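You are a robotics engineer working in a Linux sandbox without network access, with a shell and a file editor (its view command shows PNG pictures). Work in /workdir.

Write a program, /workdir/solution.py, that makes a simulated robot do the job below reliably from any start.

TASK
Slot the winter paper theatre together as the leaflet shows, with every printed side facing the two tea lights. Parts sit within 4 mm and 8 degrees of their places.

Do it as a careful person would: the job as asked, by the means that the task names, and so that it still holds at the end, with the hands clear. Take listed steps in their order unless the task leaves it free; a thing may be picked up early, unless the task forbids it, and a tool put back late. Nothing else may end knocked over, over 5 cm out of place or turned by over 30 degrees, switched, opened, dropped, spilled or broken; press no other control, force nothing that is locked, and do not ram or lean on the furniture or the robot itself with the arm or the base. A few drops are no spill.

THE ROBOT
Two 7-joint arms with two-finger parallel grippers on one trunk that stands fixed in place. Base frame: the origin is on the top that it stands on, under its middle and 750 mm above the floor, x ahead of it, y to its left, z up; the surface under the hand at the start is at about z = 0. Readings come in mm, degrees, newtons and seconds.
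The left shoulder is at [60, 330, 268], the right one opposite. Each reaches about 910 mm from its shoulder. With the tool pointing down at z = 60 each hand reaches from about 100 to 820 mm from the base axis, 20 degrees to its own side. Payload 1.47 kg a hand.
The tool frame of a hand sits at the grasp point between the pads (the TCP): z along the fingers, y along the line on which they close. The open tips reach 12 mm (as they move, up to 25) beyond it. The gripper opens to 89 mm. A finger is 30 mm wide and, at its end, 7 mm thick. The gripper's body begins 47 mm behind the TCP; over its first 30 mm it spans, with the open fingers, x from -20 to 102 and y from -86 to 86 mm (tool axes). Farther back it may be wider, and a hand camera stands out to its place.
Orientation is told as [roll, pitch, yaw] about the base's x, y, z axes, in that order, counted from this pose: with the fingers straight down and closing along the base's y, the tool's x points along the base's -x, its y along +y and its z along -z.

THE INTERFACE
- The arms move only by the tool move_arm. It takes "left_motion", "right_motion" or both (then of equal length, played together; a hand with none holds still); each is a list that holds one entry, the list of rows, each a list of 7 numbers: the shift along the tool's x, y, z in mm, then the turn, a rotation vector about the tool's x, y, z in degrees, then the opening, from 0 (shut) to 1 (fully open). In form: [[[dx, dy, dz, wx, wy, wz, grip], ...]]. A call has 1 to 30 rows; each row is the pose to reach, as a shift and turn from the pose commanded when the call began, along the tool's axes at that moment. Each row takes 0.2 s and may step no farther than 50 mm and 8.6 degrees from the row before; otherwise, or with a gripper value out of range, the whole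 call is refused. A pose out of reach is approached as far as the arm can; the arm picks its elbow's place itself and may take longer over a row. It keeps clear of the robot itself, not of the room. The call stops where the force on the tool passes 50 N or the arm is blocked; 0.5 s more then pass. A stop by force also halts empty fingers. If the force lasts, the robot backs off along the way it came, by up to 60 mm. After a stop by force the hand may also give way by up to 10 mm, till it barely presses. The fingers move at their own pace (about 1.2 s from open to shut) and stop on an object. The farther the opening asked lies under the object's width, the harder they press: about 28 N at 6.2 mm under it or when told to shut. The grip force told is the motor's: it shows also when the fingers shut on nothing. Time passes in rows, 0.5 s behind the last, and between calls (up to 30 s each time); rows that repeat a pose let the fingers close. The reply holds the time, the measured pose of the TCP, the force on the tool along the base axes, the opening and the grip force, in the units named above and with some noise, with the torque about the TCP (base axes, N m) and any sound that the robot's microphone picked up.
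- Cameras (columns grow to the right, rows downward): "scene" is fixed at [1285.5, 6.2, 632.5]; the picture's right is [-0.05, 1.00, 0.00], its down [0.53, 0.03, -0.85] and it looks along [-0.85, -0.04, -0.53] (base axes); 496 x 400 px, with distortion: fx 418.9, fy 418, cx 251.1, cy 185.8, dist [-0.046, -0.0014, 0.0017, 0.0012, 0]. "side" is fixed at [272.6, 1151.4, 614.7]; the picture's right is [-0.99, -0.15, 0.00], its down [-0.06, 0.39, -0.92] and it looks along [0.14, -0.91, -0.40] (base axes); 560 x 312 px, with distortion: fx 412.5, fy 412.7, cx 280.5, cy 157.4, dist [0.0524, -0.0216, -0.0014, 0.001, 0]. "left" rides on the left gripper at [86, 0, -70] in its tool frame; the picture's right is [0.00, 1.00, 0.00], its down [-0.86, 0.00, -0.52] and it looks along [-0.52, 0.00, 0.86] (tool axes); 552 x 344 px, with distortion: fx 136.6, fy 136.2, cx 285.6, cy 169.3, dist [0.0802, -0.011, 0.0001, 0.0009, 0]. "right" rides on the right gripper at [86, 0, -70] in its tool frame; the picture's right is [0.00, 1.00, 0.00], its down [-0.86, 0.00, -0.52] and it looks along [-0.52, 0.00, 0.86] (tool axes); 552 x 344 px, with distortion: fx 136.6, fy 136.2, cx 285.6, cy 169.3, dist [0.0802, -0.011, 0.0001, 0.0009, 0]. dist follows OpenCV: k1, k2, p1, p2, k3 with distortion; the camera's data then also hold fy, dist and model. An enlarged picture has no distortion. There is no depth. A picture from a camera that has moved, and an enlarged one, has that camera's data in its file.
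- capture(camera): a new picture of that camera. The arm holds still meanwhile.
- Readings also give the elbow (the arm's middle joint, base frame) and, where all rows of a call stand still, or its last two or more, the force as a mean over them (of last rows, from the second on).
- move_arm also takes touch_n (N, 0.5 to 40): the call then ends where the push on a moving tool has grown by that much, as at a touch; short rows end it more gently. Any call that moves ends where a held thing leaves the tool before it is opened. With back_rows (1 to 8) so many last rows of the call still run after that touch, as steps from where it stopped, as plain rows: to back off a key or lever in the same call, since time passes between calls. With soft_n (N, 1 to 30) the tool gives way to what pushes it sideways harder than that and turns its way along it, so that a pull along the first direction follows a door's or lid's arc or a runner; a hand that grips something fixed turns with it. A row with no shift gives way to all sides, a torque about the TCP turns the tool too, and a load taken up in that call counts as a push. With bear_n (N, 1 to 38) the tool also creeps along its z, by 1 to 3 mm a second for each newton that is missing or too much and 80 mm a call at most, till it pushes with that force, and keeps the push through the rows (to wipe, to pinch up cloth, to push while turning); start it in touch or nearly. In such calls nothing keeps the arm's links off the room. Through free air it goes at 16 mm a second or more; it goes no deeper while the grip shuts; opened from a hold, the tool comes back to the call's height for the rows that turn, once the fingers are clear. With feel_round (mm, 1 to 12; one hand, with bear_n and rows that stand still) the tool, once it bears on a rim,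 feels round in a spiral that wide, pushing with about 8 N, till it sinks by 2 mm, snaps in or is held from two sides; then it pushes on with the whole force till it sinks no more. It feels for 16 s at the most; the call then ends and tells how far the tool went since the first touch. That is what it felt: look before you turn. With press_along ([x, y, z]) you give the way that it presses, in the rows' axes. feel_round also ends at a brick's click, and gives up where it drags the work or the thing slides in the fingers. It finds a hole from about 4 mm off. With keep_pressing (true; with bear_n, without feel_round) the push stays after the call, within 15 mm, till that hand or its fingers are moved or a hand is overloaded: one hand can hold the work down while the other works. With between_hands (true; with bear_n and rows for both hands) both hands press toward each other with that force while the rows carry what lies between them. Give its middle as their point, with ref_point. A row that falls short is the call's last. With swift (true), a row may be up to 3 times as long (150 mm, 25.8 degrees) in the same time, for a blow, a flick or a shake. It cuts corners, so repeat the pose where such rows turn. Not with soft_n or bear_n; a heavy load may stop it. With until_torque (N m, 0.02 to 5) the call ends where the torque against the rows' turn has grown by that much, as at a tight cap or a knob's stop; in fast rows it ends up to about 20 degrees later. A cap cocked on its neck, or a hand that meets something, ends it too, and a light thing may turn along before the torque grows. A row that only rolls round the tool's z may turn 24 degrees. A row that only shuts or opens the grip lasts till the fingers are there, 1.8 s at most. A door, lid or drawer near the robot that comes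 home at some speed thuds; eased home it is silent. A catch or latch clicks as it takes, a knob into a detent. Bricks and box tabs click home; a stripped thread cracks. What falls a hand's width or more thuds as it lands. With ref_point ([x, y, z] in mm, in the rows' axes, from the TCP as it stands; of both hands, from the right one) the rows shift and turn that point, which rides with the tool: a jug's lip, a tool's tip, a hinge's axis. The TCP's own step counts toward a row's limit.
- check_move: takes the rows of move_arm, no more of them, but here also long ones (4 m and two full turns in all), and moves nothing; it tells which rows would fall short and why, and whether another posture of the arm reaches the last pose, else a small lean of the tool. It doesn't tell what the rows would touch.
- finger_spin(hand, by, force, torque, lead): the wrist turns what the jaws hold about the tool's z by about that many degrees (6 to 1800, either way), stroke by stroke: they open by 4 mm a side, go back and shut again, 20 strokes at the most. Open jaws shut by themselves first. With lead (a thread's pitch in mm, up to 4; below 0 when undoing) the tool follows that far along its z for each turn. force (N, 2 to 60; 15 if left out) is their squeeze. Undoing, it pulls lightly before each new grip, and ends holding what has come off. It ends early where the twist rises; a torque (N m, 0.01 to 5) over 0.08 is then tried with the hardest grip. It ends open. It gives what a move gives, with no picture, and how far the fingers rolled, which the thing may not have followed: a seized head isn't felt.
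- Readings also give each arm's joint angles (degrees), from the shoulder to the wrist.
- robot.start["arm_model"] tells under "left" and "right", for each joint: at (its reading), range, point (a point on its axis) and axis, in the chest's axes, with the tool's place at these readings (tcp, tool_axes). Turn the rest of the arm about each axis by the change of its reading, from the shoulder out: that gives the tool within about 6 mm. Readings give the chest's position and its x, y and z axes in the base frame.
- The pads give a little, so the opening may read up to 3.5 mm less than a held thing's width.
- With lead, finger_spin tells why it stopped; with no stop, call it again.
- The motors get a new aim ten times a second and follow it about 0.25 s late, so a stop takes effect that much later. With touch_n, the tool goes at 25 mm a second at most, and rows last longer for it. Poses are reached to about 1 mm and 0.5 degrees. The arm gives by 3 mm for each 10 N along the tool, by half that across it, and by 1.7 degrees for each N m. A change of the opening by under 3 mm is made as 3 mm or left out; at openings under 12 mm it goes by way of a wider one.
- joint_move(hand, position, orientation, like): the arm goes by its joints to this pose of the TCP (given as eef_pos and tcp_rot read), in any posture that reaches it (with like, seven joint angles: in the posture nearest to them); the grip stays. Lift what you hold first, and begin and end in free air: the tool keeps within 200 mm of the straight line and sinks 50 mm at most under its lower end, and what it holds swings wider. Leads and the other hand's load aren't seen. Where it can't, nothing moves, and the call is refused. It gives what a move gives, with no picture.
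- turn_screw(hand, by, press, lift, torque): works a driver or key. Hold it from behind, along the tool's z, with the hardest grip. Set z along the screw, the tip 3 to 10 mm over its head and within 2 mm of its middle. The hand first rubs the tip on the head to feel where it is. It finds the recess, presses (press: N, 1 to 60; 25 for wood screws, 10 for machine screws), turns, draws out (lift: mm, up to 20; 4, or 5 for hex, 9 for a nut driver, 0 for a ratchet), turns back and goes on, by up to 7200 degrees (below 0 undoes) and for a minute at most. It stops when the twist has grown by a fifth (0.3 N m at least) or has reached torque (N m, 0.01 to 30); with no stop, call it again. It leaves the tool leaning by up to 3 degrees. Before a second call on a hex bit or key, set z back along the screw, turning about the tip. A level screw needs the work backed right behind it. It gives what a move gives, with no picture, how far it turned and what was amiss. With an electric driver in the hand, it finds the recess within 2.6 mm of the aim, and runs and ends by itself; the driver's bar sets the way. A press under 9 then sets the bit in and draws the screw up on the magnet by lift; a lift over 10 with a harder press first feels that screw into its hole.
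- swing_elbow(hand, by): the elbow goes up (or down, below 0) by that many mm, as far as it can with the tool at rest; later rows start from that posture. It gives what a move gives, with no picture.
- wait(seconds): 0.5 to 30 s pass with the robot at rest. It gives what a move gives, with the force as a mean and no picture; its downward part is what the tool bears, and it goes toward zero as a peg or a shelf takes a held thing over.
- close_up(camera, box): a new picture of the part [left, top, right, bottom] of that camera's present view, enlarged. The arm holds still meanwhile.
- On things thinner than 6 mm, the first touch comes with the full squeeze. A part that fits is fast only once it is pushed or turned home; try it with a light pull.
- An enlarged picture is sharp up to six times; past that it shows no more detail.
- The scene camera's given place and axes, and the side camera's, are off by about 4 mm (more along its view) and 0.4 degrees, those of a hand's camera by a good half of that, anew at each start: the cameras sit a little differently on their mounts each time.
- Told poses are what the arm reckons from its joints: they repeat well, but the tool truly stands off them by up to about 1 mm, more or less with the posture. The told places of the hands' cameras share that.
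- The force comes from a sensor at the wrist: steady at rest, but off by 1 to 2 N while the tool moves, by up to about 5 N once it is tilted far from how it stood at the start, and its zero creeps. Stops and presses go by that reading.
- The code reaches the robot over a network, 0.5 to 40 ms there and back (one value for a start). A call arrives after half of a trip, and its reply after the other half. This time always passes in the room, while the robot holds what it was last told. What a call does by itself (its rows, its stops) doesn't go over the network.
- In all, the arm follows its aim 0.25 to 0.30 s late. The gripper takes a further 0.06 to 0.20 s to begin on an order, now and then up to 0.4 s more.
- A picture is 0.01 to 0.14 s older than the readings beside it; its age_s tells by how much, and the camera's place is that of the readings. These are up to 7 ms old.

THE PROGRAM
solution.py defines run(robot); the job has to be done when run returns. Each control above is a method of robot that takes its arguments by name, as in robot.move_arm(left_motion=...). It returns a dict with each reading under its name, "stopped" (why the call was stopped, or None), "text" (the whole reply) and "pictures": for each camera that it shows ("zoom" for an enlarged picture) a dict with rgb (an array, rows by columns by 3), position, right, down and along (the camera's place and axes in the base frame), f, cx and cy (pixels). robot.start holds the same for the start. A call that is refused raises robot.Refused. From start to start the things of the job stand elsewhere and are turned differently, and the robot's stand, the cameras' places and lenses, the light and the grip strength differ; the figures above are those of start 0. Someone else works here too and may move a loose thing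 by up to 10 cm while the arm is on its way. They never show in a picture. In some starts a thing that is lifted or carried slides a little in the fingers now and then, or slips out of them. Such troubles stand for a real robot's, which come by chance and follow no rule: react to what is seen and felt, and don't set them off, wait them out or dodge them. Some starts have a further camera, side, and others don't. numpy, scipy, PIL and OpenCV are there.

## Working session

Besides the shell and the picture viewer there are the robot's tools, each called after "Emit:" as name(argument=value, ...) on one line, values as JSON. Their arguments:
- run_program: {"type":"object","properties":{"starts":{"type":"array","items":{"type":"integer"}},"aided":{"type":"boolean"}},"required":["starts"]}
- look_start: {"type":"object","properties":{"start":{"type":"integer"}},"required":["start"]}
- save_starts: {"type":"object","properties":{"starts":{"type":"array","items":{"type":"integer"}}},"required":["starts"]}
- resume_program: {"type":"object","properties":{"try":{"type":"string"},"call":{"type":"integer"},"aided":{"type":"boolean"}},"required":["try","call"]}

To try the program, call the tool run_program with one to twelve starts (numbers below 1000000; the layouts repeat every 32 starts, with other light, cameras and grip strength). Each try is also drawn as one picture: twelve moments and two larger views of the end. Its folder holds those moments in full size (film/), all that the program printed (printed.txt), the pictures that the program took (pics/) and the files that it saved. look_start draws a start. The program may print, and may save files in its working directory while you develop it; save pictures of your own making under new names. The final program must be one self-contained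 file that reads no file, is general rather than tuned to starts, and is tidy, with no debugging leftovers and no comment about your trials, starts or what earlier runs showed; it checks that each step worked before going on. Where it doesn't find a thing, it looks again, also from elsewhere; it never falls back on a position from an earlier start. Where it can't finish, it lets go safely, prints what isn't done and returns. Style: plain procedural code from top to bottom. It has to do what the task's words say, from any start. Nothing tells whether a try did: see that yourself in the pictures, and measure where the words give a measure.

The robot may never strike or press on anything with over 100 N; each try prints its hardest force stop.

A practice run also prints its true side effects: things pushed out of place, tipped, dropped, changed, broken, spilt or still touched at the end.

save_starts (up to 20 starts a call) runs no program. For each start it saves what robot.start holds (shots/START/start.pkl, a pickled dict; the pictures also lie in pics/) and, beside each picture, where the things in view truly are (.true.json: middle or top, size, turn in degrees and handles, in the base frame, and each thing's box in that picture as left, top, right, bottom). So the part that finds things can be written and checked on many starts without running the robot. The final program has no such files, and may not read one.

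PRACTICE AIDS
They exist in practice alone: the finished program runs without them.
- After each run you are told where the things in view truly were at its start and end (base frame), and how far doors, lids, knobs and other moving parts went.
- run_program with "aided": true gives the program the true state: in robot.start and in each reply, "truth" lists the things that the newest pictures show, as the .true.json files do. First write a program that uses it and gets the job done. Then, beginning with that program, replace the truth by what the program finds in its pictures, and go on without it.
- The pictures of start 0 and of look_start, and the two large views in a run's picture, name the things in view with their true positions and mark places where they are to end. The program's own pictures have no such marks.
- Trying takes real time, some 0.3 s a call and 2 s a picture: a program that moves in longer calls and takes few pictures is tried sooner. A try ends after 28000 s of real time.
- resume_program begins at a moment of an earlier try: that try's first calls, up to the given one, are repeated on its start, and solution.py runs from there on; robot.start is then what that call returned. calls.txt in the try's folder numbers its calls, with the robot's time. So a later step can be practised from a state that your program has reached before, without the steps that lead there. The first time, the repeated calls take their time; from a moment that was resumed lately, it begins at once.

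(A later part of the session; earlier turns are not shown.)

```bash
cd /workdir && sed -n 420,900p solution.py
```

```text
    return change


def search_edges(view, frame, edges, reach, turn, step=2.0):
    """The pose within `reach` and `turn` of the frame at which the edges show best, and their score."""
    shifts = grid(span(reach, step), span(reach, step), span(turn, 1.2))
    shifts, _ = best_shifts(lambda rows: edge_score(view, frame, edges[::2], rows, 0.85 * step), shifts, 5)
    nearby = grid(span(2, 1) * 0.375 * step, span(2, 1) * 0.375 * step, span(0.8, 0.4) * (turn > 0))
    shifts, scores = best_shifts(lambda rows: edge_score(view, frame, edges, rows, step / 2),
                                 (shifts[:, None] + nearby).reshape(-1, 3))
    return frame @ pose(*shifts[0, :2], 0, shifts[0, 2]), scores[0]


def fit_edges(view, frame, edges, spreads, height=None):
    """Refines a pose so that the edges fit, as far as the spreads allow; a thing that stands is held to `height`."""
    for reach in (1.8, 1.2, 0.9):
        offsets, seen = edge_offsets(view, frame, edges, reach)
        expected = [0, 0, 0 if height is None else height - frame[2, 3], 0, 0, 0]
        slopes = offset_slopes(view, frame, edges, frame)
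        frame = frame @ twist(solve_robustly(slopes[seen], offsets[seen], expected, spreads, 0.4))
    return frame


def borne_out(view, frame, edges):
    """The share of the edges that show at their places, across x or across y, whichever is less."""
    offsets, seen = edge_offsets(view, frame, edges, 0.9)
    weights = edges[:, 1, :2] ** 2
    return (weights[seen & (np.abs(offsets) < 0.7)].sum(0) / (weights.sum(0) + 3)).min()


# ---------------------------------------------------------------- the arm and what it may touch

DOWN = np.diag([-1.0, 1.0, -1.0, 1.0])
# The shifts and turns that shut jaws leave open: they centre a part between them and turn it flat to their pads.
ALONG_PADS = np.diag([1, 0, 1, 0, 1, 0])


def forward(arm, joints):
    """For rows of joint angles: the tool's poses, and a point on each joint's axis and its direction."""
    turn, shift = np.tile(np.eye(3), (len(joints), 1, 1)), np.tile(arm["chest"], (len(joints), 1))
    points, axes = [], []
    for i, change in enumerate((joints - arm["at"]).T):
        points.append(turn @ arm["point"][i] + shift)
        axes.append(turn @ arm["axis"][i])
        step = Rotation.from_rotvec(axes[i] * change[:, None], degrees=True).as_matrix()
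        turn, shift = step @ turn, (step @ (shift - points[i])[..., None])[..., 0] + points[i]
    tools = np.tile(np.eye(4), (len(joints), 1, 1))
    tools[:, :3, :3], tools[:, :3, 3] = turn @ arm["tool_axes"].T, turn @ arm["tcp"] + shift
    return tools, np.stack(points, 1), np.stack(axes, 1)


def solve_joints(arm, tools):
    """Elbow-up joint angles for the tool poses, and the room that each leaves to the arm's limits in degrees."""
    tools = np.asarray(tools)
    side = -np.sign(arm["point"][0, 1])
    bearing = np.degrees(np.arctan2(*(tools[:, :2, 3] - arm["point"][0, :2]).T[::-1]))
    yaws = np.array([yaw_of(tool) for tool in tools])
    joints = np.tile([0.0, 10, -arm["swivel"], 90, 0, 80, 0], (len(tools), 1))
    joints[:, 0], joints[:, 6] = side * bearing + arm["swivel"], -side * ((yaws - bearing) % 360 - 180)
    free = [0, 1, 3, 4, 5, 6]
    for _ in range(18):
        now, points, axes = forward(arm, joints)
        turn = Rotation.from_matrix(tools[:, :3, :3] @ now[:, :3, :3].transpose(0, 2, 1)).as_rotvec()
        miss = np.c_[tools[:, :3, 3] - now[:, :3, 3], 200 * turn]
        slopes = np.dstack([np.cross(axes, now[:, None, :3, 3] - points), 200 * axes])[:, free]
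        step = np.linalg.solve(slopes @ slopes.transpose(0, 2, 1) + 200 * np.eye(6), slopes @ miss[..., None])
        joints[:, free] += np.degrees(np.clip(step[..., 0], -0.3, 0.3))
    joints[:, 6] = (joints[:, 6] + 180) % 360 - 180
    room = np.minimum(joints - arm["range"][:, 0], arm["range"][:, 1] - joints).min(1)
    room = np.minimum(room, np.minimum(joints[:, 3] - 28, joints[:, 5] - 10))
    return joints, np.where(norm(miss, axis=1) < 1, room, -norm(miss, axis=1))


def box(frame, x, y, z):
    """A box that spans these ranges of the frame: its pose, with its half sizes in the last row."""
    result = frame @ pose(sum(x) / 2, sum(y) / 2, sum(z) / 2)
    result[3, :3] = [abs(end - start) / 2 for start, end in (x, y, z)]
    return result


def top_of(each):
    return each[2, 3] + np.abs(each[2, :3]) @ each[3, :3]


def distances_to(boxes, points):
    """How far each of the points lies outside each of the boxes."""
    boxes = np.asarray(boxes)
    inside = np.einsum("...bi,bij->...bj", points[..., None, :] - boxes[:, :3, 3], boxes[:, :3, :3])
    return norm(np.maximum(np.abs(inside) - boxes[:, 3, :3], 0), axis=-1)


def tip_reach(width):
    """How far the finger tips stand beyond the TCP at this opening."""
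    return np.sqrt(55 ** 2 - (width / 2 - 8.6) ** 2) - 30


def hand_boxes(tool, width):
    tip, half = tip_reach(width), width / 2
    boxes = [box(tool, (-20, 20), (-max(52, half + 42), max(52, half + 42)), (-50, tip - 58)),
             box(tool, (-38, 38), (-52, 52), (-150, -47)),
             box(tool, (-58, 0), (-25, 25), (-122, -78)),
             box(tool, (0, 102), (-24, 24), (-92, -53))]
    for side in (-1, 1):
        for thick, back, front in ((7, 12, 0), (12, 34, 12), (18, 60, 34)):
            boxes.append(box(tool, (-15.5, 15.5), (side * half, side * (half + thick)), (tip - back, tip - front)))
    return boxes


def box_gap(ones, others):
    """The least gap between two sets of boxes, along the axes that part them; negative where they overlap."""
    a, b = np.asarray(ones)[:, None], np.asarray(others)[None]
    a_axes, b_axes = np.broadcast_arrays(a[..., :3, :3].swapaxes(2, 3), b[..., :3, :3].swapaxes(2, 3))
    crossed = np.cross(a_axes[:, :, :, None], b_axes[:, :, None]).reshape(*a_axes.shape[:2], 9, 3)
    axes = np.concatenate([a_axes, b_axes, crossed / (norm(crossed, axis=3, keepdims=True) + 1e-9)], 2)
    gaps = (np.abs(axes @ (a - b)[..., :3, 3:])[..., 0] - (np.abs(axes @ a[..., :3, :3]) * a[..., 3:, :3]).sum(3)
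            - (np.abs(axes @ b[..., :3, :3]) * b[..., 3:, :3]).sum(3))
    return np.where(norm(axes, axis=3) > 0.9, gaps, -np.inf).max(2).min()


def arm_links(arm, joints):
    """For rows of joint angles, the arm's links as rods with round ends: start, end and radius."""
    tools, points, axes = forward(arm, joints)
    upward = (points[:, 2] - points[:, 1]) / norm(arm["point"][2] - arm["point"][1])
    housing = points[:, 1] - np.sign(arm["point"][0, 1]) * 88 * axes[:, 1]
    bend = points[:, 4] + axes[:, 4] * ((points[:, 3] - points[:, 4]) * axes[:, 4]).sum(1)[:, None]
    wrist = tools[:, :3, 3] - 247 * tools[:, :3, 2]
    return [(points[:, 1], points[:, 2], 58), (points[:, 2], points[:, 3], 70), (points[:, 3], bend, 60),
            (bend, points[:, 4], 58), (points[:, 4], wrist, 62), (wrist, wrist + 110 * tools[:, :3, 2], 52)] + [
        (start - 18 * upward, start + 140 * upward, 31)
        for start in (housing + ahead * np.cross(axes[:, 1], upward) for ahead in (-25, 25))]


def arm_gaps(arm, joints, boxes):
    """For rows of joint angles, the least gap between the arm's links and the boxes."""
    return np.min([distances_to(boxes, np.linspace(start, end, 16)).min((0, 2)) - radius
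                   for start, end, radius in arm_links(arm, joints)], 0)


# ---------------------------------------------------------------- what is known of the table, and moving over it

# Filled by begin(): the robot and its last reading, the arms and cameras, the opening asked of each hand, the pose of
# each loose thing, and for each part what it stands on or which hand holds it, with its pose there. A part that lies
# about stands on itself, and one that has to be looked for is "nowhere".
state = {}


def call(control, **arguments):
    reply = getattr(state["robot"], control)(**arguments)
    if "left the tool" in str(reply.get("stopped")):
        reply = {**state["robot"].wait(seconds=0.5), "stopped": reply["stopped"]}
    if "left_eef_pos" in reply:
        state["reading"] = reply
    if any(support in HANDS and not holds(support) for support, _ in state["parts"].values()):
        raise Dropped
    return reply


def other(hand):
    return HANDS[hand == "left"]


def tool_pose(hand):
    roll, pitch, yaw = state["reading"][hand + "_tcp_rot"]
    return pose(*state["reading"][hand + "_eef_pos"], yaw, pitch, roll) @ DOWN


def grip_width(hand):
    return state["reading"][hand + "_grip_width"]


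def holds(hand):
    return grip_width(hand) > state["openings"][hand] + 1.3


def raised(frame, by):
    return pose(z=by) @ frame


def part_boxes(name, frame):
    if name in LIGHTS:
        return [box(frame @ pose(yaw=yaw), (-17.2, 17.2), (-7.5, 7.5), (0, 17)) for yaw in (0, 45, 90, 135)] + [
            box(frame, (-4, 4), (-4, 4), (17, 35))]
    whole = (-CARDS[name]["width"] / 2, CARDS[name]["width"] / 2, CARDS[name]["height"])
    return [box(frame, (left, right), (-1.5, 1.5), (0, top)) for left, right, top in BLOCKS.get(name, [whole])]


def part_pose(name):
    support, local = state["parts"][name]
    return (tool_pose(support) if support in HANDS else state["poses"][support]) @ local


def middle_of(name):
    return at(part_pose(name), [0, 0, PARTS[name]["height"] / 2])


def set_loose(name, frame):
    state["poses"][name], state["parts"][name] = frame, (name, np.eye(4))


def note_lost(name):
    state["parts"][name] = ("nowhere", part_pose(name))


def fixed_boxes():
    """The leaflet and the pole between the arms."""
    return [box(state["poses"]["leaflet"] @ LEAFLET_LEAN, (-212, 212), (-2, 3), (0, 300)),
            box(np.eye(4), (-45, 45), (-45, 45), (0, 700))]


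def standing_boxes(without=None):
    """The parts that stand on the table, in a rack or on the stage."""
    return [each for name, (support, _) in state["parts"].items() if name != without and support not in HANDS
            for each in part_boxes(name, part_pose(name))]


def grounds():
    """The table, the stage, and the racks' plates, trays and trays' rims: each as its colour and its box."""
    poses = state["poses"]
    found = [("table", box(np.eye(4), (-999, 1999), (-1999, 1999), (-99, 0))),
             ("stage", box(poses["stage"], (-95, 95), (-100, 100), (0, 18)))]
    for rack, (x, y, half_x, half_y) in TRAYS.items():
        tray = poses[rack] @ pose(x, y)
        found.append(("tray", box(tray, (-half_x, half_x), (-half_y, half_y), (0, 5))))
        for side in (-1, 1):
            found.append(("tray", box(tray, (side * half_x, side * (half_x - 4)), (-half_y, half_y), (0, 11))))
            found.append(("tray", box(tray, (-half_x, half_x), (side * half_y, side * (half_y - 4)), (0, 11))))
        found += [("wood", box(poses[rack] @ pose(x, y), (-half_x, half_x), (-half_y, half_y), (0, 13)))
                  for x, y, half_x, half_y in PLATES[rack]]
    return found


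def low_boxes():
    return [each for _, each in grounds()]


def ground_under(points):
    """The height of the table, tray, plate or stage under each point."""
    boxes = np.array(low_boxes())
    tops = [top_of(each) for each in boxes]
    boxes[:, 3, 2] = np.inf
    return np.where(distances_to(boxes, points) == 0, tops, 0).max(-1)


def held_boxes(hand, tool):
    return [each for name, (support, local) in state["parts"].items() if support == hand
            for each in part_boxes(name, tool @ local)]


def comfort(hand, tools, width, rise=0, own=(), name=None):
    """For each tool pose, the least clearance on the way straight down to it from `rise` higher; below 0 where it
    is out of reach or touches something. Only the fingers may be close to the boxes `own` of the part in hand."""
    arm, heights = state["arms"][hand], np.linspace(0, rise, 3 if rise else 1)
    joints, room = solve_joints(arm, [raised(tool, height) for tool in tools for height in heights])
    scores = np.minimum(2 * room, arm_gaps(arm, joints, fixed_boxes())).reshape(len(tools), -1).min(1)
    fixed, loose, widths = fixed_boxes(), standing_boxes(name) + low_boxes(), np.broadcast_to(width, len(tools))
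    for i in np.flatnonzero(scores > -5):
        scores[i] = min(scores[i], 2 * arm_gaps(arm, joints[i * len(heights)][None], loose)[0])
        for height in heights:
            boxes = hand_boxes(raised(tools[i], height), widths[i])
            finger_gap = box_gap(boxes[4:], loose)
            scores[i] = min(scores[i], box_gap(boxes, fixed) - 5, 4 * box_gap(boxes[:4], loose + list(own)),
                            99 if finger_gap > 0.8 else finger_gap - 10)
    return scores


def route_clearance(hand, route):
    """The least clearance of arm, hand and load while the joints go straight from posture to posture."""
    arm = state["arms"][hand]
    joints = np.concatenate([np.linspace(start, end, 2 + int(np.abs(end - start).max() / 5))
                             for start, end in zip(route[:-1], route[1:])])
    resting = tool_pose(other(hand))
    boxes = (fixed_boxes() + standing_boxes() + low_boxes() + hand_boxes(resting, grip_width(other(hand)))
             + held_boxes(other(hand), resting))
    return min(arm_gaps(arm, joints, boxes).min(),
               *(box_gap(hand_boxes(tool, grip_width(hand)) + held_boxes(hand, tool), boxes)
                 for tool in forward(arm, joints)[0]))


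def joint_move(hand, joints, tool):
    call("joint_move", hand=hand, position=tool[:3, 3].tolist(), like=joints.tolist(),
         orientation=Rotation.from_matrix((tool @ DOWN)[:3, :3]).as_euler("xyz", degrees=True).tolist())


def routes_to(hand, target):
    """Yields the routes of postures to the target that keep clear: the direct ones first, then the higher ones, and
    last those that pass closer to things than is wished."""
    arm, start = state["arms"][hand], np.array(state["reading"][hand + "_joint angles"], float)
    (goal, *above), (_, *rooms) = solve_joints(arm, [raised(target, height) for height in (0, 60, 120)])
    wanted = min(20, route_clearance(hand, [start, start]) - 3, route_clearance(hand, [goal, goal]) - 3)
    routes, close = [[start, goal]] if abs(goal[0] - start[0]) < 50 else [], []
    for over in np.outer((0, 8, 16, 28, 42), (0, -1, 0, 0, 0, 1, 0)):
        routes += [[start, (start + goal) / 2 + over, goal],
                   [start, start + over, (start + goal) / 2 + over, goal + over, goal]]
        routes += [[start, start + over, (start + high) / 2 + over, high, goal]
                   for high, room in zip(above, rooms) if room > 2 and abs(high[6] - goal[6]) < 90]
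    for route in routes:
        clearance = route_clearance(hand, route)
        if clearance >= wanted:
            yield route
        elif clearance > 4:
            close.append((clearance, route))
    yield from (route for _, route in sorted(close, key=lambda option: -option[0]))


def travel(hand, target):
    """Takes the hand through free air to the target; tells if it got there."""
    for _ in range(3):
        for route in routes_to(hand, target):
            try:
                for joints in route[1:-1]:
                    joint_move(hand, joints, forward(state["arms"][hand], joints[None])[0][0])
                joint_move(hand, route[-1], target)
            except state["robot"].Refused:
                if np.abs(state["reading"][hand + "_joint angles"] - route[0]).max() < 2:
                    continue
            break
        call("wait", seconds=0.8)
        if norm(untwist(inv(tool_pose(hand)) @ target)) < 6:
            return True
    return False


def grip_of(hand):
    """The opening asked of the hand, from 0 to 1."""
    return float(np.clip((state["openings"][hand] + 1.6) / 92.8, 0, 1)) if state["openings"][hand] else 0.0


def glide(hand, target, step=25, **options):
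    """Moves the tool straight to the target, `step` mm a row; tells why it stopped short, if it did."""
    while True:
        way = untwist(inv(tool_pose(hand)) @ target)
        count = int(np.ceil(max(norm(way[:3]) / step, norm(way[3:]) / 5, 1)))
        rows = [[*(way * min(i / count, 1)).tolist(), grip_of(hand)] for i in range(1, min(count + 1, 29) + 1)]
        stopped = call("move_arm", **{hand + "_motion": [rows]}, **options)["stopped"]
        if stopped or count <= 29:
            return stopped


def set_grip(hand, width, back=0):
    """Opens or shuts the fingers to that width, while the tool draws back by so much."""
    state["openings"][hand] = width
    call("move_arm", **{hand + "_motion": [[[0, 0, -float(back), 0, 0, 0, grip_of(hand)]] * 3]})


def lift(hand, by):
    """Raises the tool, slowly at first."""
    top = raised(tool_pose(hand), by)
    glide(hand, raised(tool_pose(hand), min(by, 16)), 4)
    glide(hand, top)


def park(hand):
    side = np.sign(state["arms"][hand]["point"][0, 1])
    target = pose(330, 540 * side, 390, 180) @ DOWN
    return norm(tool_pose(hand)[:3, 3] - target[:3, 3]) < 20 or travel(hand, target)


def bring(hand, target):
    """Gets the other hand out of the way, then this one to the target."""
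    return park(other(hand)) and travel(hand, target)


# ---------------------------------------------------------------- looking

def whole_view(camera, tool=None):
    """What the camera takes in as it stands now, or with its hand at `tool`, without a new picture."""
    view = state["cameras"][camera]
    if camera in HANDS:
        return {**view, "pose": (tool_pose(camera) if tool is None else tool) @ view["pose"]}
    return view


def look(camera, points):
    """A picture of that camera, enlarged to what holds the points."""
    whole = whole_view(camera)
    size = np.array(whole["rgb"].shape[1::-1])
    pixels = np.clip(np.c_[project(whole, points)], 0, size)
    half = np.clip(np.ptp(pixels, axis=0) / 2 + 3, size[0] / 12, size / 2)
    middle = np.clip((pixels.min(0) + pixels.max(0)) / 2, half, size - half)
    corners = np.r_[middle - half, middle + half].astype(int).tolist()
    view = as_view(call("close_up", camera=camera, box=corners)["pictures"]["zoom"])
    view["pose"] = view["pose"] @ state["corrections"].get(camera, np.eye(4))
    return view


def around(frame, reach):
    return at(frame, ring(reach, 15, 16))


def shown(view, points, tools, without=None):
    """Which of the points the view shows, past the parts and the hands at these tool poses."""
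    blockers = fixed_boxes() + standing_boxes(without)
    for hand, tool in tools.items():
        boxes = hand_boxes(tool, grip_width(hand))
        blockers += boxes[:3] + boxes[4:] + held_boxes(hand, tool)
    return in_view(view, points) & ~hidden(view["pose"][:3, 3], points, blockers)


def visible(view, frame, edges, without=None):
    return edges[shown(view, at(frame, edges[:, 0]), {hand: tool_pose(hand) for hand in HANDS}, without)]


def outlooks(hands, points, height, turns=range(-150, 180, 30), aside=(0, 0)):
    """Hands and tool poses from which to look down on the points, the fullest and most comfortable views first."""
    middle, found = points.mean(0)[:2] + aside, []
    for hand in hands:
        bearing = np.degrees(np.arctan2(*(middle - state["arms"][hand]["point"][0, :2])[::-1]))
        options = [(pose(*middle, height + up, bearing) @ pose(-back, yaw=180 + turn) @ DOWN @ pose(-50), back + up)
                   for back in (0, 60, 120, 200, 280) for up in (0, 70) for turn in turns]
        for (tool, cost), room in zip(options, comfort(hand, [tool for tool, _ in options], 30)):
            if room > 15:
                share = shown(whole_view(hand, tool), points, {hand: tool}).mean()
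                found.append((cost + 4 * max(0, 40 - room) - 500 * share, hand, tool))
    return [(hand, tool) for _, hand, tool in sorted(found, key=lambda option: option[0])]


def views_from_above(points, height=360):
    """Yields views of the points from up to three places, by a hand that holds something or else by either."""
    hands = [support for support, _ in state["parts"].values() if support in HANDS] or HANDS
    for hand, tool in outlooks(hands, points, height)[:21:7]:
        if bring(hand, tool):
            yield look(hand, points)


def views_from_all_sides(spot, reach, turn=0):
    """Yields views of what lies within `reach` of the spot: from three sides by the hands, then by the scene camera."""
    points = around(pose(*spot[:2]), reach)
    for aside in at(pose(yaw=turn), ring(170, 0, 3))[:, :2]:
        yield from islice((look(hand, np.r_[points, points + [0, 0, 130]])
                           for hand, tool in outlooks(HANDS, points, 330, aside=aside)[:9:3] if bring(hand, tool)), 1)
    for hand in HANDS:
        park(hand)
    yield look("scene", np.r_[points, points + [0, 0, 130]])


def views_from_afar():
    """Yields whole views of the table from the fixed cameras, then from the hands' cameras."""
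    for camera in sorted(state["cameras"], key=lambda name: (name in HANDS, name)):
        yield as_view(call("capture", camera=camera)["pictures"][camera])


# ---------------------------------------------------------------- the stage, the racks and the leaflet

def rim_edges(view, thing):
    """The edges round a rack's plates, or round the stage and above its darker sides, that the view should show."""
    frame = state["poses"][thing]
    eye = at(inv(frame), view["pose"][:3, 3])
    if thing == "stage":
        top = rectangle(0, 0, 18, 95.2, 100.3, -BRIGHTER / 25)
        edges = [plate_edges(eye, 0, 0, 18, 0, 95.2, 100.3, WARMER / 10),
                 top[((eye - top[:, 0]) * top[:, 1]).sum(1) > eye[2] / 7]]
    else:
        edges = [plate_edges(eye, x, y, 13, 5, half_x, half_y, -WARMER / 20) for x, y, half_x, half_y in PLATES[thing]]
    return visible(view, frame, np.concatenate(edges))


def thing_edges(view, thing):
    """A thing's rim, and on the stage the empty slots too."""
    slots = [rectangle(*card["on_stage"][:2, 3], 17, card["foot"] / 2 + 0.15, 1.75, BRIGHTER / 25)
             for name, card in CARDS.items()
             if thing == "stage" and card["on_stage"][2, 3] < 18 and state["parts"][name][0] != "stage"]
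    return np.concatenate([rim_edges(view, thing)] + [visible(view, state["poses"][thing], slot) for slot in slots])


def measure(view, thing, reach):
    """Refines the pose of the stage or a rack from a hand's view; tells if the view bore it out."""
    poses = state["poses"]
    before = poses[thing]
    for each_reach in (reach, 2):
        edges = thing_edges(view, thing)
        if len(edges) >= 30:
            poses[thing], _ = search_edges(view, poses[thing], edges, each_reach, each_reach / 3)
    edges, rim = thing_edges(view, thing), rim_edges(view, thing)
    if len(rim) >= 30:
        poses[thing] = fit_edges(view, poses[thing], edges, (9, 9, 0.6, 1e-3, 1e-3, 5), 0)
        support = min(borne_out(view, poses[thing], rim), borne_out(view, poses[thing], edges))
        if support >= 0.35:
            return True
    poses[thing] = before
    return False
```

```bash
cd /workdir && sed -n 900,1330p solution.py
```

```text
def guess(view, thing, near=pose(400), reach=720, step=16):
    """A thing's pose as its colours suggest it, and how well they fit."""
    marks = MARKS[thing] + [NIGHT_SKY_MARK] * (thing == "panel rack" == state["parts"]["night sky"][0])
    taken = [state["poses"]["figure rack"]] if thing == "panel rack" else []
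    return find_by_colour(view, marks, near, reach, taken, step=step)


def recognise(view, thing, reach):
    """Finds the stage or a rack anew within `reach` of where it was, by its colours and then by its edges."""
    poses = state["poses"]
    before = poses[thing]
    rough, _ = guess(view, thing, before, reach, 12)
    options = []
    for turn in range(0, 360, 90 if thing == "stage" else 360):
        poses[thing] = rough @ pose(yaw=turn)
        edges = thing_edges(view, thing)
        options += [search_edges(view, poses[thing], edges, 14, 5)] if len(edges) >= 30 else []
    if options:
        poses[thing] = max(options, key=lambda option: option[1])[0]
        if measure(view, thing, 3):
            return True
    poses[thing] = before
    return False


def search(thing, reach):
    """Looks for the stage or a rack from above, first where it was, then where the other cameras suggest."""
    if any(recognise(view, thing, reach) for view in views_from_above(around(state["poses"][thing], 130 + reach))):
        return True
    for far_view in views_from_afar():
        state["poses"][thing], _ = guess(far_view, thing)
        if any(recognise(view, thing, 72) for view in views_from_above(around(state["poses"][thing], 200))):
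            return True
    return False


def swivel_elbows():
    """Has an arm that stands close to the leaflet turn its shoulder's housing away from it."""
    top_edge = at(state["poses"]["leaflet"] @ LEAFLET_LEAN, grid(span(210, 30), [0], [297]))
    for arm in state["arms"].values():
        arm["swivel"] = 35 if norm(top_edge[:, :2] - arm["point"][0, :2], axis=1).min() < 190 else 0


def measure_leaflet():
    """Refines the leaflet's pose by its outline, since the arms pass close to it; tells if that showed."""
    poses = state["poses"]
    corners = at(LEAFLET_LEAN, [(-210, 0, 0), (210, 0, 0), (210, 0, 297), (-210, 0, 297), (-210, 0, 0)])
    edges = outline(corners, -BRIGHTER / 6, 6, -LEAFLET_LEAN[:3, 1])
    sheet = at(poses["leaflet"] @ LEAFLET_LEAN, grid(span(240, 120), [-30], [-20, 150, 310]))
    for view in views_from_above(sheet, 400):
        frame, score = guess(view, "leaflet", poses["leaflet"], 56, 8)
        frame, edge_share = search_edges(view, frame, edges[in_view(view, at(frame, edges[:, 0]))], 21, 5, 3.5)
        if score > 0.45 and edge_share > 0.4:
            poses["leaflet"] = frame
            return True
    return False


def calibrate(hand):
    """Finds how the camera truly sits on the hand, from views of the stage with the wrist turned."""
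    spots = [spot @ pose(50) for _, spot in outlooks([hand], around(state["poses"]["stage"], 50), 220, [0])]
    rounds = ([spot @ pose(yaw=turn) for turn in span(150, 75)] + [spot @ pose(-40, 50, -20, 150)] for spot in spots)
    sightings = []
    for tool in next((tools for tools in rounds if comfort(hand, tools, 30).min() >= 15), []):
        if bring(hand, tool):
            view = look(hand, around(state["poses"]["stage"], 145))
            if measure(view, "stage", 12):
                stage, edges = state["poses"]["stage"], thing_edges(view, "stage")
                offsets, seen = edge_offsets(view, stage, edges, 1.2)
                rays = at(inv(view["pose"]) @ stage, edges[:, 0] + offsets[:, None] * edges[:, 1])
                sightings.append((view["pose"], rays[seen], edges[seen]))
    if len(sightings) < 3:
        return
    stage, correction = state["poses"]["stage"], np.eye(4)
    for _ in range(4):
        slopes, offsets = [], []
        for camera, rays, edges in sightings:
            view = {"pose": camera @ correction}
            eye, seen_at = at(inv(stage), view["pose"][:3, 3]), at(inv(stage) @ view["pose"], rays)
            on_stage = eye + (seen_at - eye) * ((edges[:, 0, 2] - eye[2]) / (seen_at[:, 2] - eye[2]))[:, None]
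            offsets.append(((on_stage - edges[:, 0]) * edges[:, 1]).sum(1))
            slopes.append(np.c_[offset_slopes(view, stage, edges, stage),
                                -offset_slopes(view, stage, edges, view["pose"])])
        expected = np.r_[0, 0, -stage[2, 3], 0, 0, 0, -untwist(correction)]
        change = solve_robustly(np.concatenate(slopes), np.concatenate(offsets), expected,
                                [99, 99, 0.1, 1e-3, 1e-3, 99, 2, 2, 4, 0.3, 0.3, 0.3], 0.5)
        stage, correction = stage @ twist(change[:6]), correction @ twist(change[6:])
    state["poses"]["stage"], state["corrections"][hand] = stage, correction


def calibrate_scene():
    """Finds where the scene camera truly is, from how it shows the stage and the racks."""
    for hand in HANDS:
        park(hand)
    views = {thing: look("scene", around(state["poses"][thing], 180)) for thing in ("stage", *PLATES)}
    correction = np.eye(4)
    for reach in (40, 16, 6, 0):
        slopes, offsets = [np.zeros((0, 6))], [[]]
        for thing, view in views.items():
            view, known = {**view, "pose": view["pose"] @ correction}, state["poses"][thing]
            edges = rim_edges(view, thing)
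            frame, score = search_edges(view, known, edges, reach, reach / 12) if len(edges) >= 30 else (known, 0)
            if score > 0.2:
                left_over, seen = edge_offsets(view, frame, edges, 3)
                shifted = offset_slopes(view, known, edges, known) @ untwist(inv(known) @ frame)
                offsets.append((shifted + left_over)[seen])
                slopes.append(-offset_slopes(view, known, edges, view["pose"])[seen])
        change = solve_robustly(np.concatenate(slopes), np.concatenate(offsets), -untwist(correction),
                                [1, 1, 2.5, 0.1, 0.1, 0.1], 1 + reach / 3)
        correction = correction @ twist(change)
    state["corrections"]["scene"] = correction


# ---------------------------------------------------------------- the tea lights

def light_height(frame):
    """The height of what a tea light there stands on."""
    wells = np.array([state["poses"]["stage"] @ light["on_stage"] for light in LIGHTS.values()])
    return 12 if norm((wells - frame)[:, :2, 3], axis=1).min() < 4 else ground_under(frame[:3, 3])


def spot_light(view, name, middle, reach):
    """Looks for a tea light other than the one already known, and notes where it stands; tells if it shows."""
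    others = [part_pose(each) for each in LIGHTS if each != name and state["parts"][each][0] != "nowhere"]
    frame, score = find_by_colour(view, MARKS["tea light"], pose(*middle[:2, 3], 3), reach, others, 30, 3, [0])
    if score > 0.5:
        set_loose(name, pose(*frame[:2, 3], light_height(frame)))
    return score > 0.5


def search_light(name):
    """Looks for a tea light round where it was last, then round the trays and the stage."""
    for middle in [part_pose(name)] + [state["poses"][thing] for thing in ("figure rack", "stage", "panel rack")]:
        middle = pose(*middle[:2, 3])
        if any(spot_light(view, name, middle, 330) for view in views_from_above(around(middle, 260))):
            return True
    return False


def measure_light(view, name):
    """Refines the pose of a tea light that stands loose, by the rim of its top; tells if the view bore it out."""
    frame, rim = state["poses"][name], ring(18.3, 18, 48)
    edges = visible(view, frame, outline(np.r_[rim, rim[:1]], -np.array([0.4, 1, -0.4]) / 8), name)
    if len(edges) < 20:
        return False
    frame, _ = search_edges(view, frame, edges, 10, 0)
    frame = fit_edges(view, frame, edges, (9, 9, 0.3, 1e-3, 1e-3, 1e-3), light_height(frame))
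    if borne_out(view, frame, edges) < 0.4:
        return False
    state["poses"][name] = frame
    return True


def survey():
    """Finds the leaflet, the stage, the racks and the tea lights, and sets the hands' cameras right."""
    for hand in HANDS:
        glide(hand, raised(tool_pose(hand), 400 - tool_pose(hand)[2, 3]))
        set_grip(hand, 20)
    for view in views_from_afar():
        for thing in ("leaflet", "stage", "figure rack", "panel rack"):
            state["poses"][thing], _ = guess(view, thing)
        swivel_elbows()
        if measure_leaflet():
            break
    else:
        raise Unfinished("the leaflet cannot be found")
    for thing in ("panel rack", "figure rack", "stage"):
        if not search(thing, 72):
            raise Unfinished(f"the {thing} cannot be found")
    for hand in HANDS:
        calibrate(hand)
    calibrate_scene()
    for name in LIGHTS:
        state["parts"][name] = ("nowhere", state["poses"]["figure rack"] @ pose(15, -30))
        search_light(name)


# ---------------------------------------------------------------- finding a card that lies or hangs anyhow

SURE = 0.2  # the least support at which a card counts as seen
SEARCHES = ((0, 130), (60, 200), (30, 320))  # from which side a search begins, and how far it reaches


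@cache
def depth_map(name):
    """How deep each point of the card's plane lies inside its outline, in steps of 0.25 mm from (-110, -35)."""
    mask = np.zeros((720, 880), np.uint8)
    cv2.fillPoly(mask, [np.int32((corners + [110, 35]) * 32) for corners in SHAPES[name]], 1, shift=3)
    return (cv2.distanceTransform(mask, cv2.DIST_L2, 5) - cv2.distanceTransform(1 - mask, cv2.DIST_L2, 5)) / 4


def depth_inside(name, points):
    """How deep the points, in the card's frame, lie inside its outline; below 0 outside it."""
    columns, rows = np.moveaxis(np.clip(np.rint((points[..., ::2] + [110, 35]) * 4), 0, [879, 719]).astype(int), -1, 0)
    return depth_map(name)[rows, columns]


def card_edges(name, width, count):
    """Samples of the card's outline that have `width` mm of free space beside them: each with its point, its
    direction, and a point up to that far inside."""
    edges = np.concatenate([outline(np.insert(np.r_[corners, corners[:1]], 1, 0, 1), BRIGHTER, 1, (0, -1, 0))
                            for corners in SHAPES[name]])
    edges = edges[depth_inside(name, edges[:, 0] + width * edges[:, 1]) < -0.6 * width]
    edges = edges[np.linspace(0, len(edges) - 1, count).astype(int)]
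    inward = edges[:, None, 0] - np.linspace(0.2, 1, 5)[:, None] * width * edges[:, None, 1]
    return np.float32([edges[:, 0], edges[:, 2], inward[range(count), depth_inside(name, inward).argmax(1)]])


def scenery(without):
    """All that is known to be there: each thing's name, a box round it, and for a card its pose."""
    leaflet, pole = fixed_boxes()
    found = [(name, each, None) for name, each in grounds() + [("paper", leaflet), ("robot", pole)]]
    for hand in HANDS:
        boxes = hand_boxes(tool_pose(hand), grip_width(hand))
        found += [("robot", each, None) for each in boxes[:3] + boxes[4:]]
    for name in sorted(state["parts"].keys() - {without}):
        frame = part_pose(name)
        found += [(name, each, frame if name in CARDS else None) for each in part_boxes(name, frame)]
    return found


def render(view, things):
    """For each pixel, how far along the view the nearest of the things is, and its number."""
    height, width = view["rgb"].shape[:2]
    rows, columns = np.mgrid[0.5:height:2, 0.5:width:2]
    rays = np.dstack([columns - view["cx"], rows - view["cy"], np.full(rows.shape, view["f"])]) / view["f"]
    rays, eye = rays @ view["pose"][:3, :3].T, view["pose"][:3, 3]
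    distances, numbers = np.full(rows.shape, 3000.0), np.full(rows.shape, -1)
    for number, (name, each, frame) in enumerate(things):
        start, ways = (eye - each[:3, 3]) @ each[:3, :3], np.moveaxis(rays @ each[:3, :3], 2, 0) + 1e-9
        middles, halves = -start[:, None, None] / ways, each[3, :3, None, None] / np.abs(ways)
        enter, leave = (middles - halves).max(0), (middles + halves).min(0)
        hit = (enter < leave) & (enter > 0) & (enter < distances)
        if frame is not None:
            passing = eye + np.linspace(enter[hit], leave[hit], 7)[..., None] * rays[hit]
            hit[hit] = (depth_inside(name, at(inv(frame), passing)) > 0).any(0)
        distances[hit], numbers[hit] = enter[hit], number
    return [each.repeat(2, 0).repeat(2, 1)[:height, :width] for each in (distances, numbers)]


def likelihood(tones, name):
    """How likely the thing of that name is to show in these tones."""
    total = 0.02
    for *mean, colour, brightness in PAINTS[name]:
        spreads = np.float32([colour, colour, brightness])
        squares = (((tones - np.float32(mean)) / spreads) ** 2).sum(-1)
        total = total + (1 + squares / 6) ** -4.5 / (15 * spreads.prod() * len(PAINTS[name]))
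    return total


def sighting(view, name):
    """The view with a map of two layers: how much each pixel looks like that card rather than like what should be
    there otherwise, and how far away that is."""
    things = scenery(name)
    distances, numbers = render(view, things)
    names, tones = np.array([thing[0] for thing in things] + ["paper"])[numbers], tones_of(view)
    whites = [(tones - PAINTS[ground][0][:3])[::5, ::5][names[::5, ::5] == ground]
              for ground in ("table", "tray", "stage", "wood", "paper")]
    tones -= commonest(np.concatenate(whites + [tones[-1, :1]]))
    expected = 0.2 + sum(cv2.GaussianBlur(np.float32(names == each), (0, 0), 1.5) * likelihood(tones, each)
                         for each in np.unique(names))
    own = likelihood(tones, name)
    return {**view, "tones": tones, "map": np.float32(np.dstack([own / (own + expected), distances]))}


def held_sighting(view, name, margin):
    """The same for a held card, before any background: how much each pixel looks like what shows where the card
    should be, rather than like what shows more than `margin` mm from there."""
    frame, tones = part_pose(name), tones_of(view)
    distances, _ = render(view, scenery(name))
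    inside = render(view, [(name, each, frame) for each in part_boxes(name, frame)])[0] < distances
    pixels = margin * view["f"] / at(inv(view["pose"]), middle_of(name))[2]
    outside = cv2.distanceTransform(np.uint8(~inside), cv2.DIST_L2, 5) > pixels
    bins = (120, 120, 60)
    cells = np.ravel_multi_index(np.int32((tones + [1.2, 1.2, 0]) * [50, 50, 10]).transpose(2, 0, 1), bins, "clip")
    shares = [np.bincount(cells[mask], minlength=np.prod(bins)) / (mask.sum() + 1) for mask in (inside, outside)]
    own, rest = (gaussian_filter(share.reshape(bins), 1.2).ravel()[cells] for share in shares)
    return {**view, "tones": tones, "map": np.float32(np.dstack([own / (own + rest + 1e-6), distances]))}


def blurred(sightings, spot, width):
    """The sightings with their likeness blurred over about `width` mm at the spot."""
    found = []
    for each in sightings:
        sigma = max(0.3, width * each["f"] / at(inv(each["pose"]), spot)[2])
        values = cv2.GaussianBlur(each["map"][..., 0], (0, 0), sigma)
        found.append({**each, "map": np.dstack([values, each["map"][..., 1]])})
    return found


def likeness(view, points):
    """How much the points look like the card, and whether they lie in front of all that is known."""
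    values, distances = np.moveaxis(sample(view, view["map"], points), -1, 0)
    return values, points @ np.float32(view["pose"][:3, 2]) < distances + view["pose"][:3, 3] @ view["pose"][:3, 2] + 2


def facing(view, frames):
    """The cosine at which the view sees the fronts of cards at these poses; below 0 for their backs."""
    ways = frames[:, :3, 3] + 20 * frames[:, :3, 2] - view["pose"][:3, 3]
    return (ways * frames[:, :3, 1]).sum(1) / norm(ways, axis=1)


def match(sightings, frames, edges, width):
    """For each pose of the card, how much more its inside looks like it than what lies just past its silhouette."""
    turns, shifts = np.float32(frames[:, :3, :3]), np.float32(frames[:, None, :3, 3])
    points, alongs, inside = edges
    total = 0
    for view in sightings:
        rays = points - (np.float32(view["pose"][:3, 3]) - shifts) @ turns
        outward = np.cross(rays, alongs) * np.sign(rays[..., 1:2]) / norm(rays, axis=2, keepdims=True)
        lengths = norm(outward, axis=2, keepdims=True)
        outside = points + outward * (width / lengths)
        outside[..., 1] += 1.5 * np.sign(outward[..., 1])
        inner, open_to_view = likeness(view, inside @ turns.swapaxes(1, 2) + shifts)
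        outer, _ = likeness(view, outside @ turns.swapaxes(1, 2) + shifts)
        total += (lengths[..., 0] * open_to_view * (inner * (1.3 - outer) - 0.3 - 0.3 * outer)).mean(1)
    return total / len(sightings)


def print_match(sightings, name, frames):
    """For each pose of the card, how well its print shows where it should; below 0 where it is missing."""
    if name not in PRINTS:
        return np.zeros(len(frames))
    spots, sign, step = PRINTS[name]
    points = np.array([at(frame, np.insert(np.r_[spots, spots + step, spots - step], 1, -1.5, 1)) for frame in frames])
    total = 0
    for view in sightings:
        spot, *beside = np.split(sign * sample(view, view["tones"], points)[..., 2], 3, 1)
        shows = np.clip((spot - np.maximum(*beside)) / 0.12, 0, 1)
        open_to_view = likeness(view, points)[1][:, :len(spots)]
        total += np.maximum(facing(view, frames), 0) * (open_to_view * (shows - 0.4)).mean(1)
    return total / len(sightings)


def climb(sightings, name, frames, sizes, keep, free=np.eye(6)):
    """Lets each pose of the card creep toward a better match, in steps of these sizes; the best `keep` of them with
    their scores. The matrix `free` keeps of each step what may change."""
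    random, radius = np.random.default_rng(0), CARDS[name]["width"] / 3 + CARDS[name]["height"] / 3
    spot = at(frames[0], [0, 0, CARDS[name]["height"] / 2])
    for size in sizes:
        width = 0.6 + 0.6 * size
        edges = card_edges(name, width, 60 if size > 1.5 else 150)
        count = 3000 // len(frames) + 5
        steps = random.normal(size=(len(frames) * count, 6))
        steps = size * random.uniform(0.2, 1, (len(steps), 1)) * steps @ free
        steps[::count] = 0
        moves = np.tile(np.eye(4), (len(steps), 1, 1))
        moves[:, :3, :3] = Rotation.from_rotvec(steps[:, 3:] / radius).as_matrix()
        pivots = random.choice(edges[2], len(steps))
        moves[:, :3, 3] = steps[:, :3] * 0.6 + pivots - (moves[:, :3, :3] @ pivots[..., None])[..., 0]
        tried = frames.repeat(count, 0) @ moves
        scores = match(blurred(sightings, spot, 0.3 * size), tried, edges, width).reshape(len(frames), count)
        frames, scores = tried.reshape(-1, count, 4, 4)[range(len(frames)), scores.argmax(1)], scores.max(1)
    order = np.argsort(-scores)[:keep]
    return frames[order], scores[order]


def flipped(name, frames):
    """These poses of the card, and the same turned over in each of three ways."""
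    middle = pose(z=CARDS[name]["height"] / 2)
    return np.concatenate([frames @ middle @ turn @ inv(middle)
                           for turn in (np.eye(4), pose(yaw=180), pose(pitch=180), pose(roll=180))])


def first_guesses(sightings, name, spot, reach):
    """Poses of the card, mostly lying or standing, that pass through places which look like it in all views."""
    random, count = np.random.default_rng(0), 9000
    places = grid(span(reach, 5), span(reach, 5), np.arange(2, 150, 5)).reshape(-1, 30, 3) + [*spot[:2], 0]
    seen, total = 0, 0
    for sharp, wide in zip(blurred(sightings, spot, 2.5), blurred(sightings, spot, 30)):
        values, open_to_view = likeness(sharp, np.float32(places))
        seen += open_to_view
        total += open_to_view * np.log(np.maximum(values - 0.7 * likeness(wide, np.float32(places))[0], 0.02) / 0.1)
    weights = (np.exp(total) * (seen >= 2)).ravel() ** 0.5
    anchors = random.choice(places.reshape(-1, 3), count, p=weights / weights.sum())
    angles = random.uniform(-180, 180, (count, 3))
    angles[::3, 1] = random.choice([-90, 90], count // 3) + random.normal(0, 8, count // 3)
    angles[1::3, 1] = random.choice([-90, 90], count // 3) + random.normal(0, 30, count // 3)
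    angles[2::6, 0] = 0
    frames = np.tile(np.eye(4), (count, 1, 1))
    frames[:, :3, :3] = Rotation.from_euler("yxz", angles, degrees=True).as_matrix()
    anchored = random.choice(card_edges(name, 8, 60)[2], count)
    frames[:, :3, 3] = anchors - (frames[:, :3, :3] @ anchored[..., None])[..., 0]
    scores = match(blurred(sightings, spot, 3), frames, card_edges(name, 9, 40), 9)
    return frames[np.argsort(-scores)[:400]]


def support_for(sightings, name, frame):
    """How well the sightings bear out the card at that pose: near 0 or below where they do not."""
    return match(sightings, frame[None], card_edges(name, 2.5, 150), 2.5)[0]


def find_card(sightings, name, spot, reach, likely):
    """The pose that fits the card best: within `reach` of the spot, or near one of the likely poses."""
    frames, _ = climb(sightings, name, first_guesses(sightings, name, spot, reach), (12, 9, 9), 100)
    frames, _ = climb(sightings, name, frames, (9, 6, 6, 4), 16)
    frames, _ = climb(sightings, name, flipped(name, frames), (6, 4, 4, 2.5, 2.5), 8)
    return refit(sightings, name, np.r_[flipped(name, frames), likely], 2.5)


def refit(sightings, name, frames, size, free=np.eye(6)):
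    """The pose that fits the card best within some `size` mm of one of the frames."""
    frames, _ = climb(sightings, name, np.array(frames), np.geomspace(size, 1, 6), 10, free)
    frames, scores = climb(sightings, name, frames, (1, 0.7, 0.5, 0.3), 10, free)
    return frames[(scores + 0.3 * print_match(sightings, name, frames)).argmax()]


def surroundings(name):
    """Points round the card, for a picture that shows all of it."""
    half, height = CARDS[name]["width"] / 2 + 30, CARDS[name]["height"]
    return at(part_pose(name), grid([-half, half], [-30, 30], [-30, height + 30]))


# ---------------------------------------------------------------- finding a tea light that stands or lies anyhow

def light_match(sightings, rows, width):
    """For each row (the middle of a tea light's body, and the bearing and tilt of its flame), how well it shows: by
    the body's colour, by a step in brightness along its silhouette, and by the yellow of the flame."""
    middles = np.float32(rows[:, None, :3])
    flames = np.float32(Rotation.from_euler("yz", rows[:, :2:-1], degrees=True).apply([0, 0, 1])[:, None])
    total = 0
    for view in sightings:
        camera = np.float32(view["pose"])
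        outward = np.cross(middles - camera[:3, 3], np.float32(ring(1, 0, 18)) @ camera[:3, :3].T)
        outward /= norm(outward, axis=2, keepdims=True)
        along = (outward * flames).sum(2, keepdims=True)
        across = (outward - along * flames) / np.sqrt(np.maximum(1 - along ** 2, 0.06))
        rim = 9 * np.clip(4 * along, -1, 1) * flames + 18.5 * across
        sides = [middles + rim + side * width * outward for side in (-1, 1)]
```

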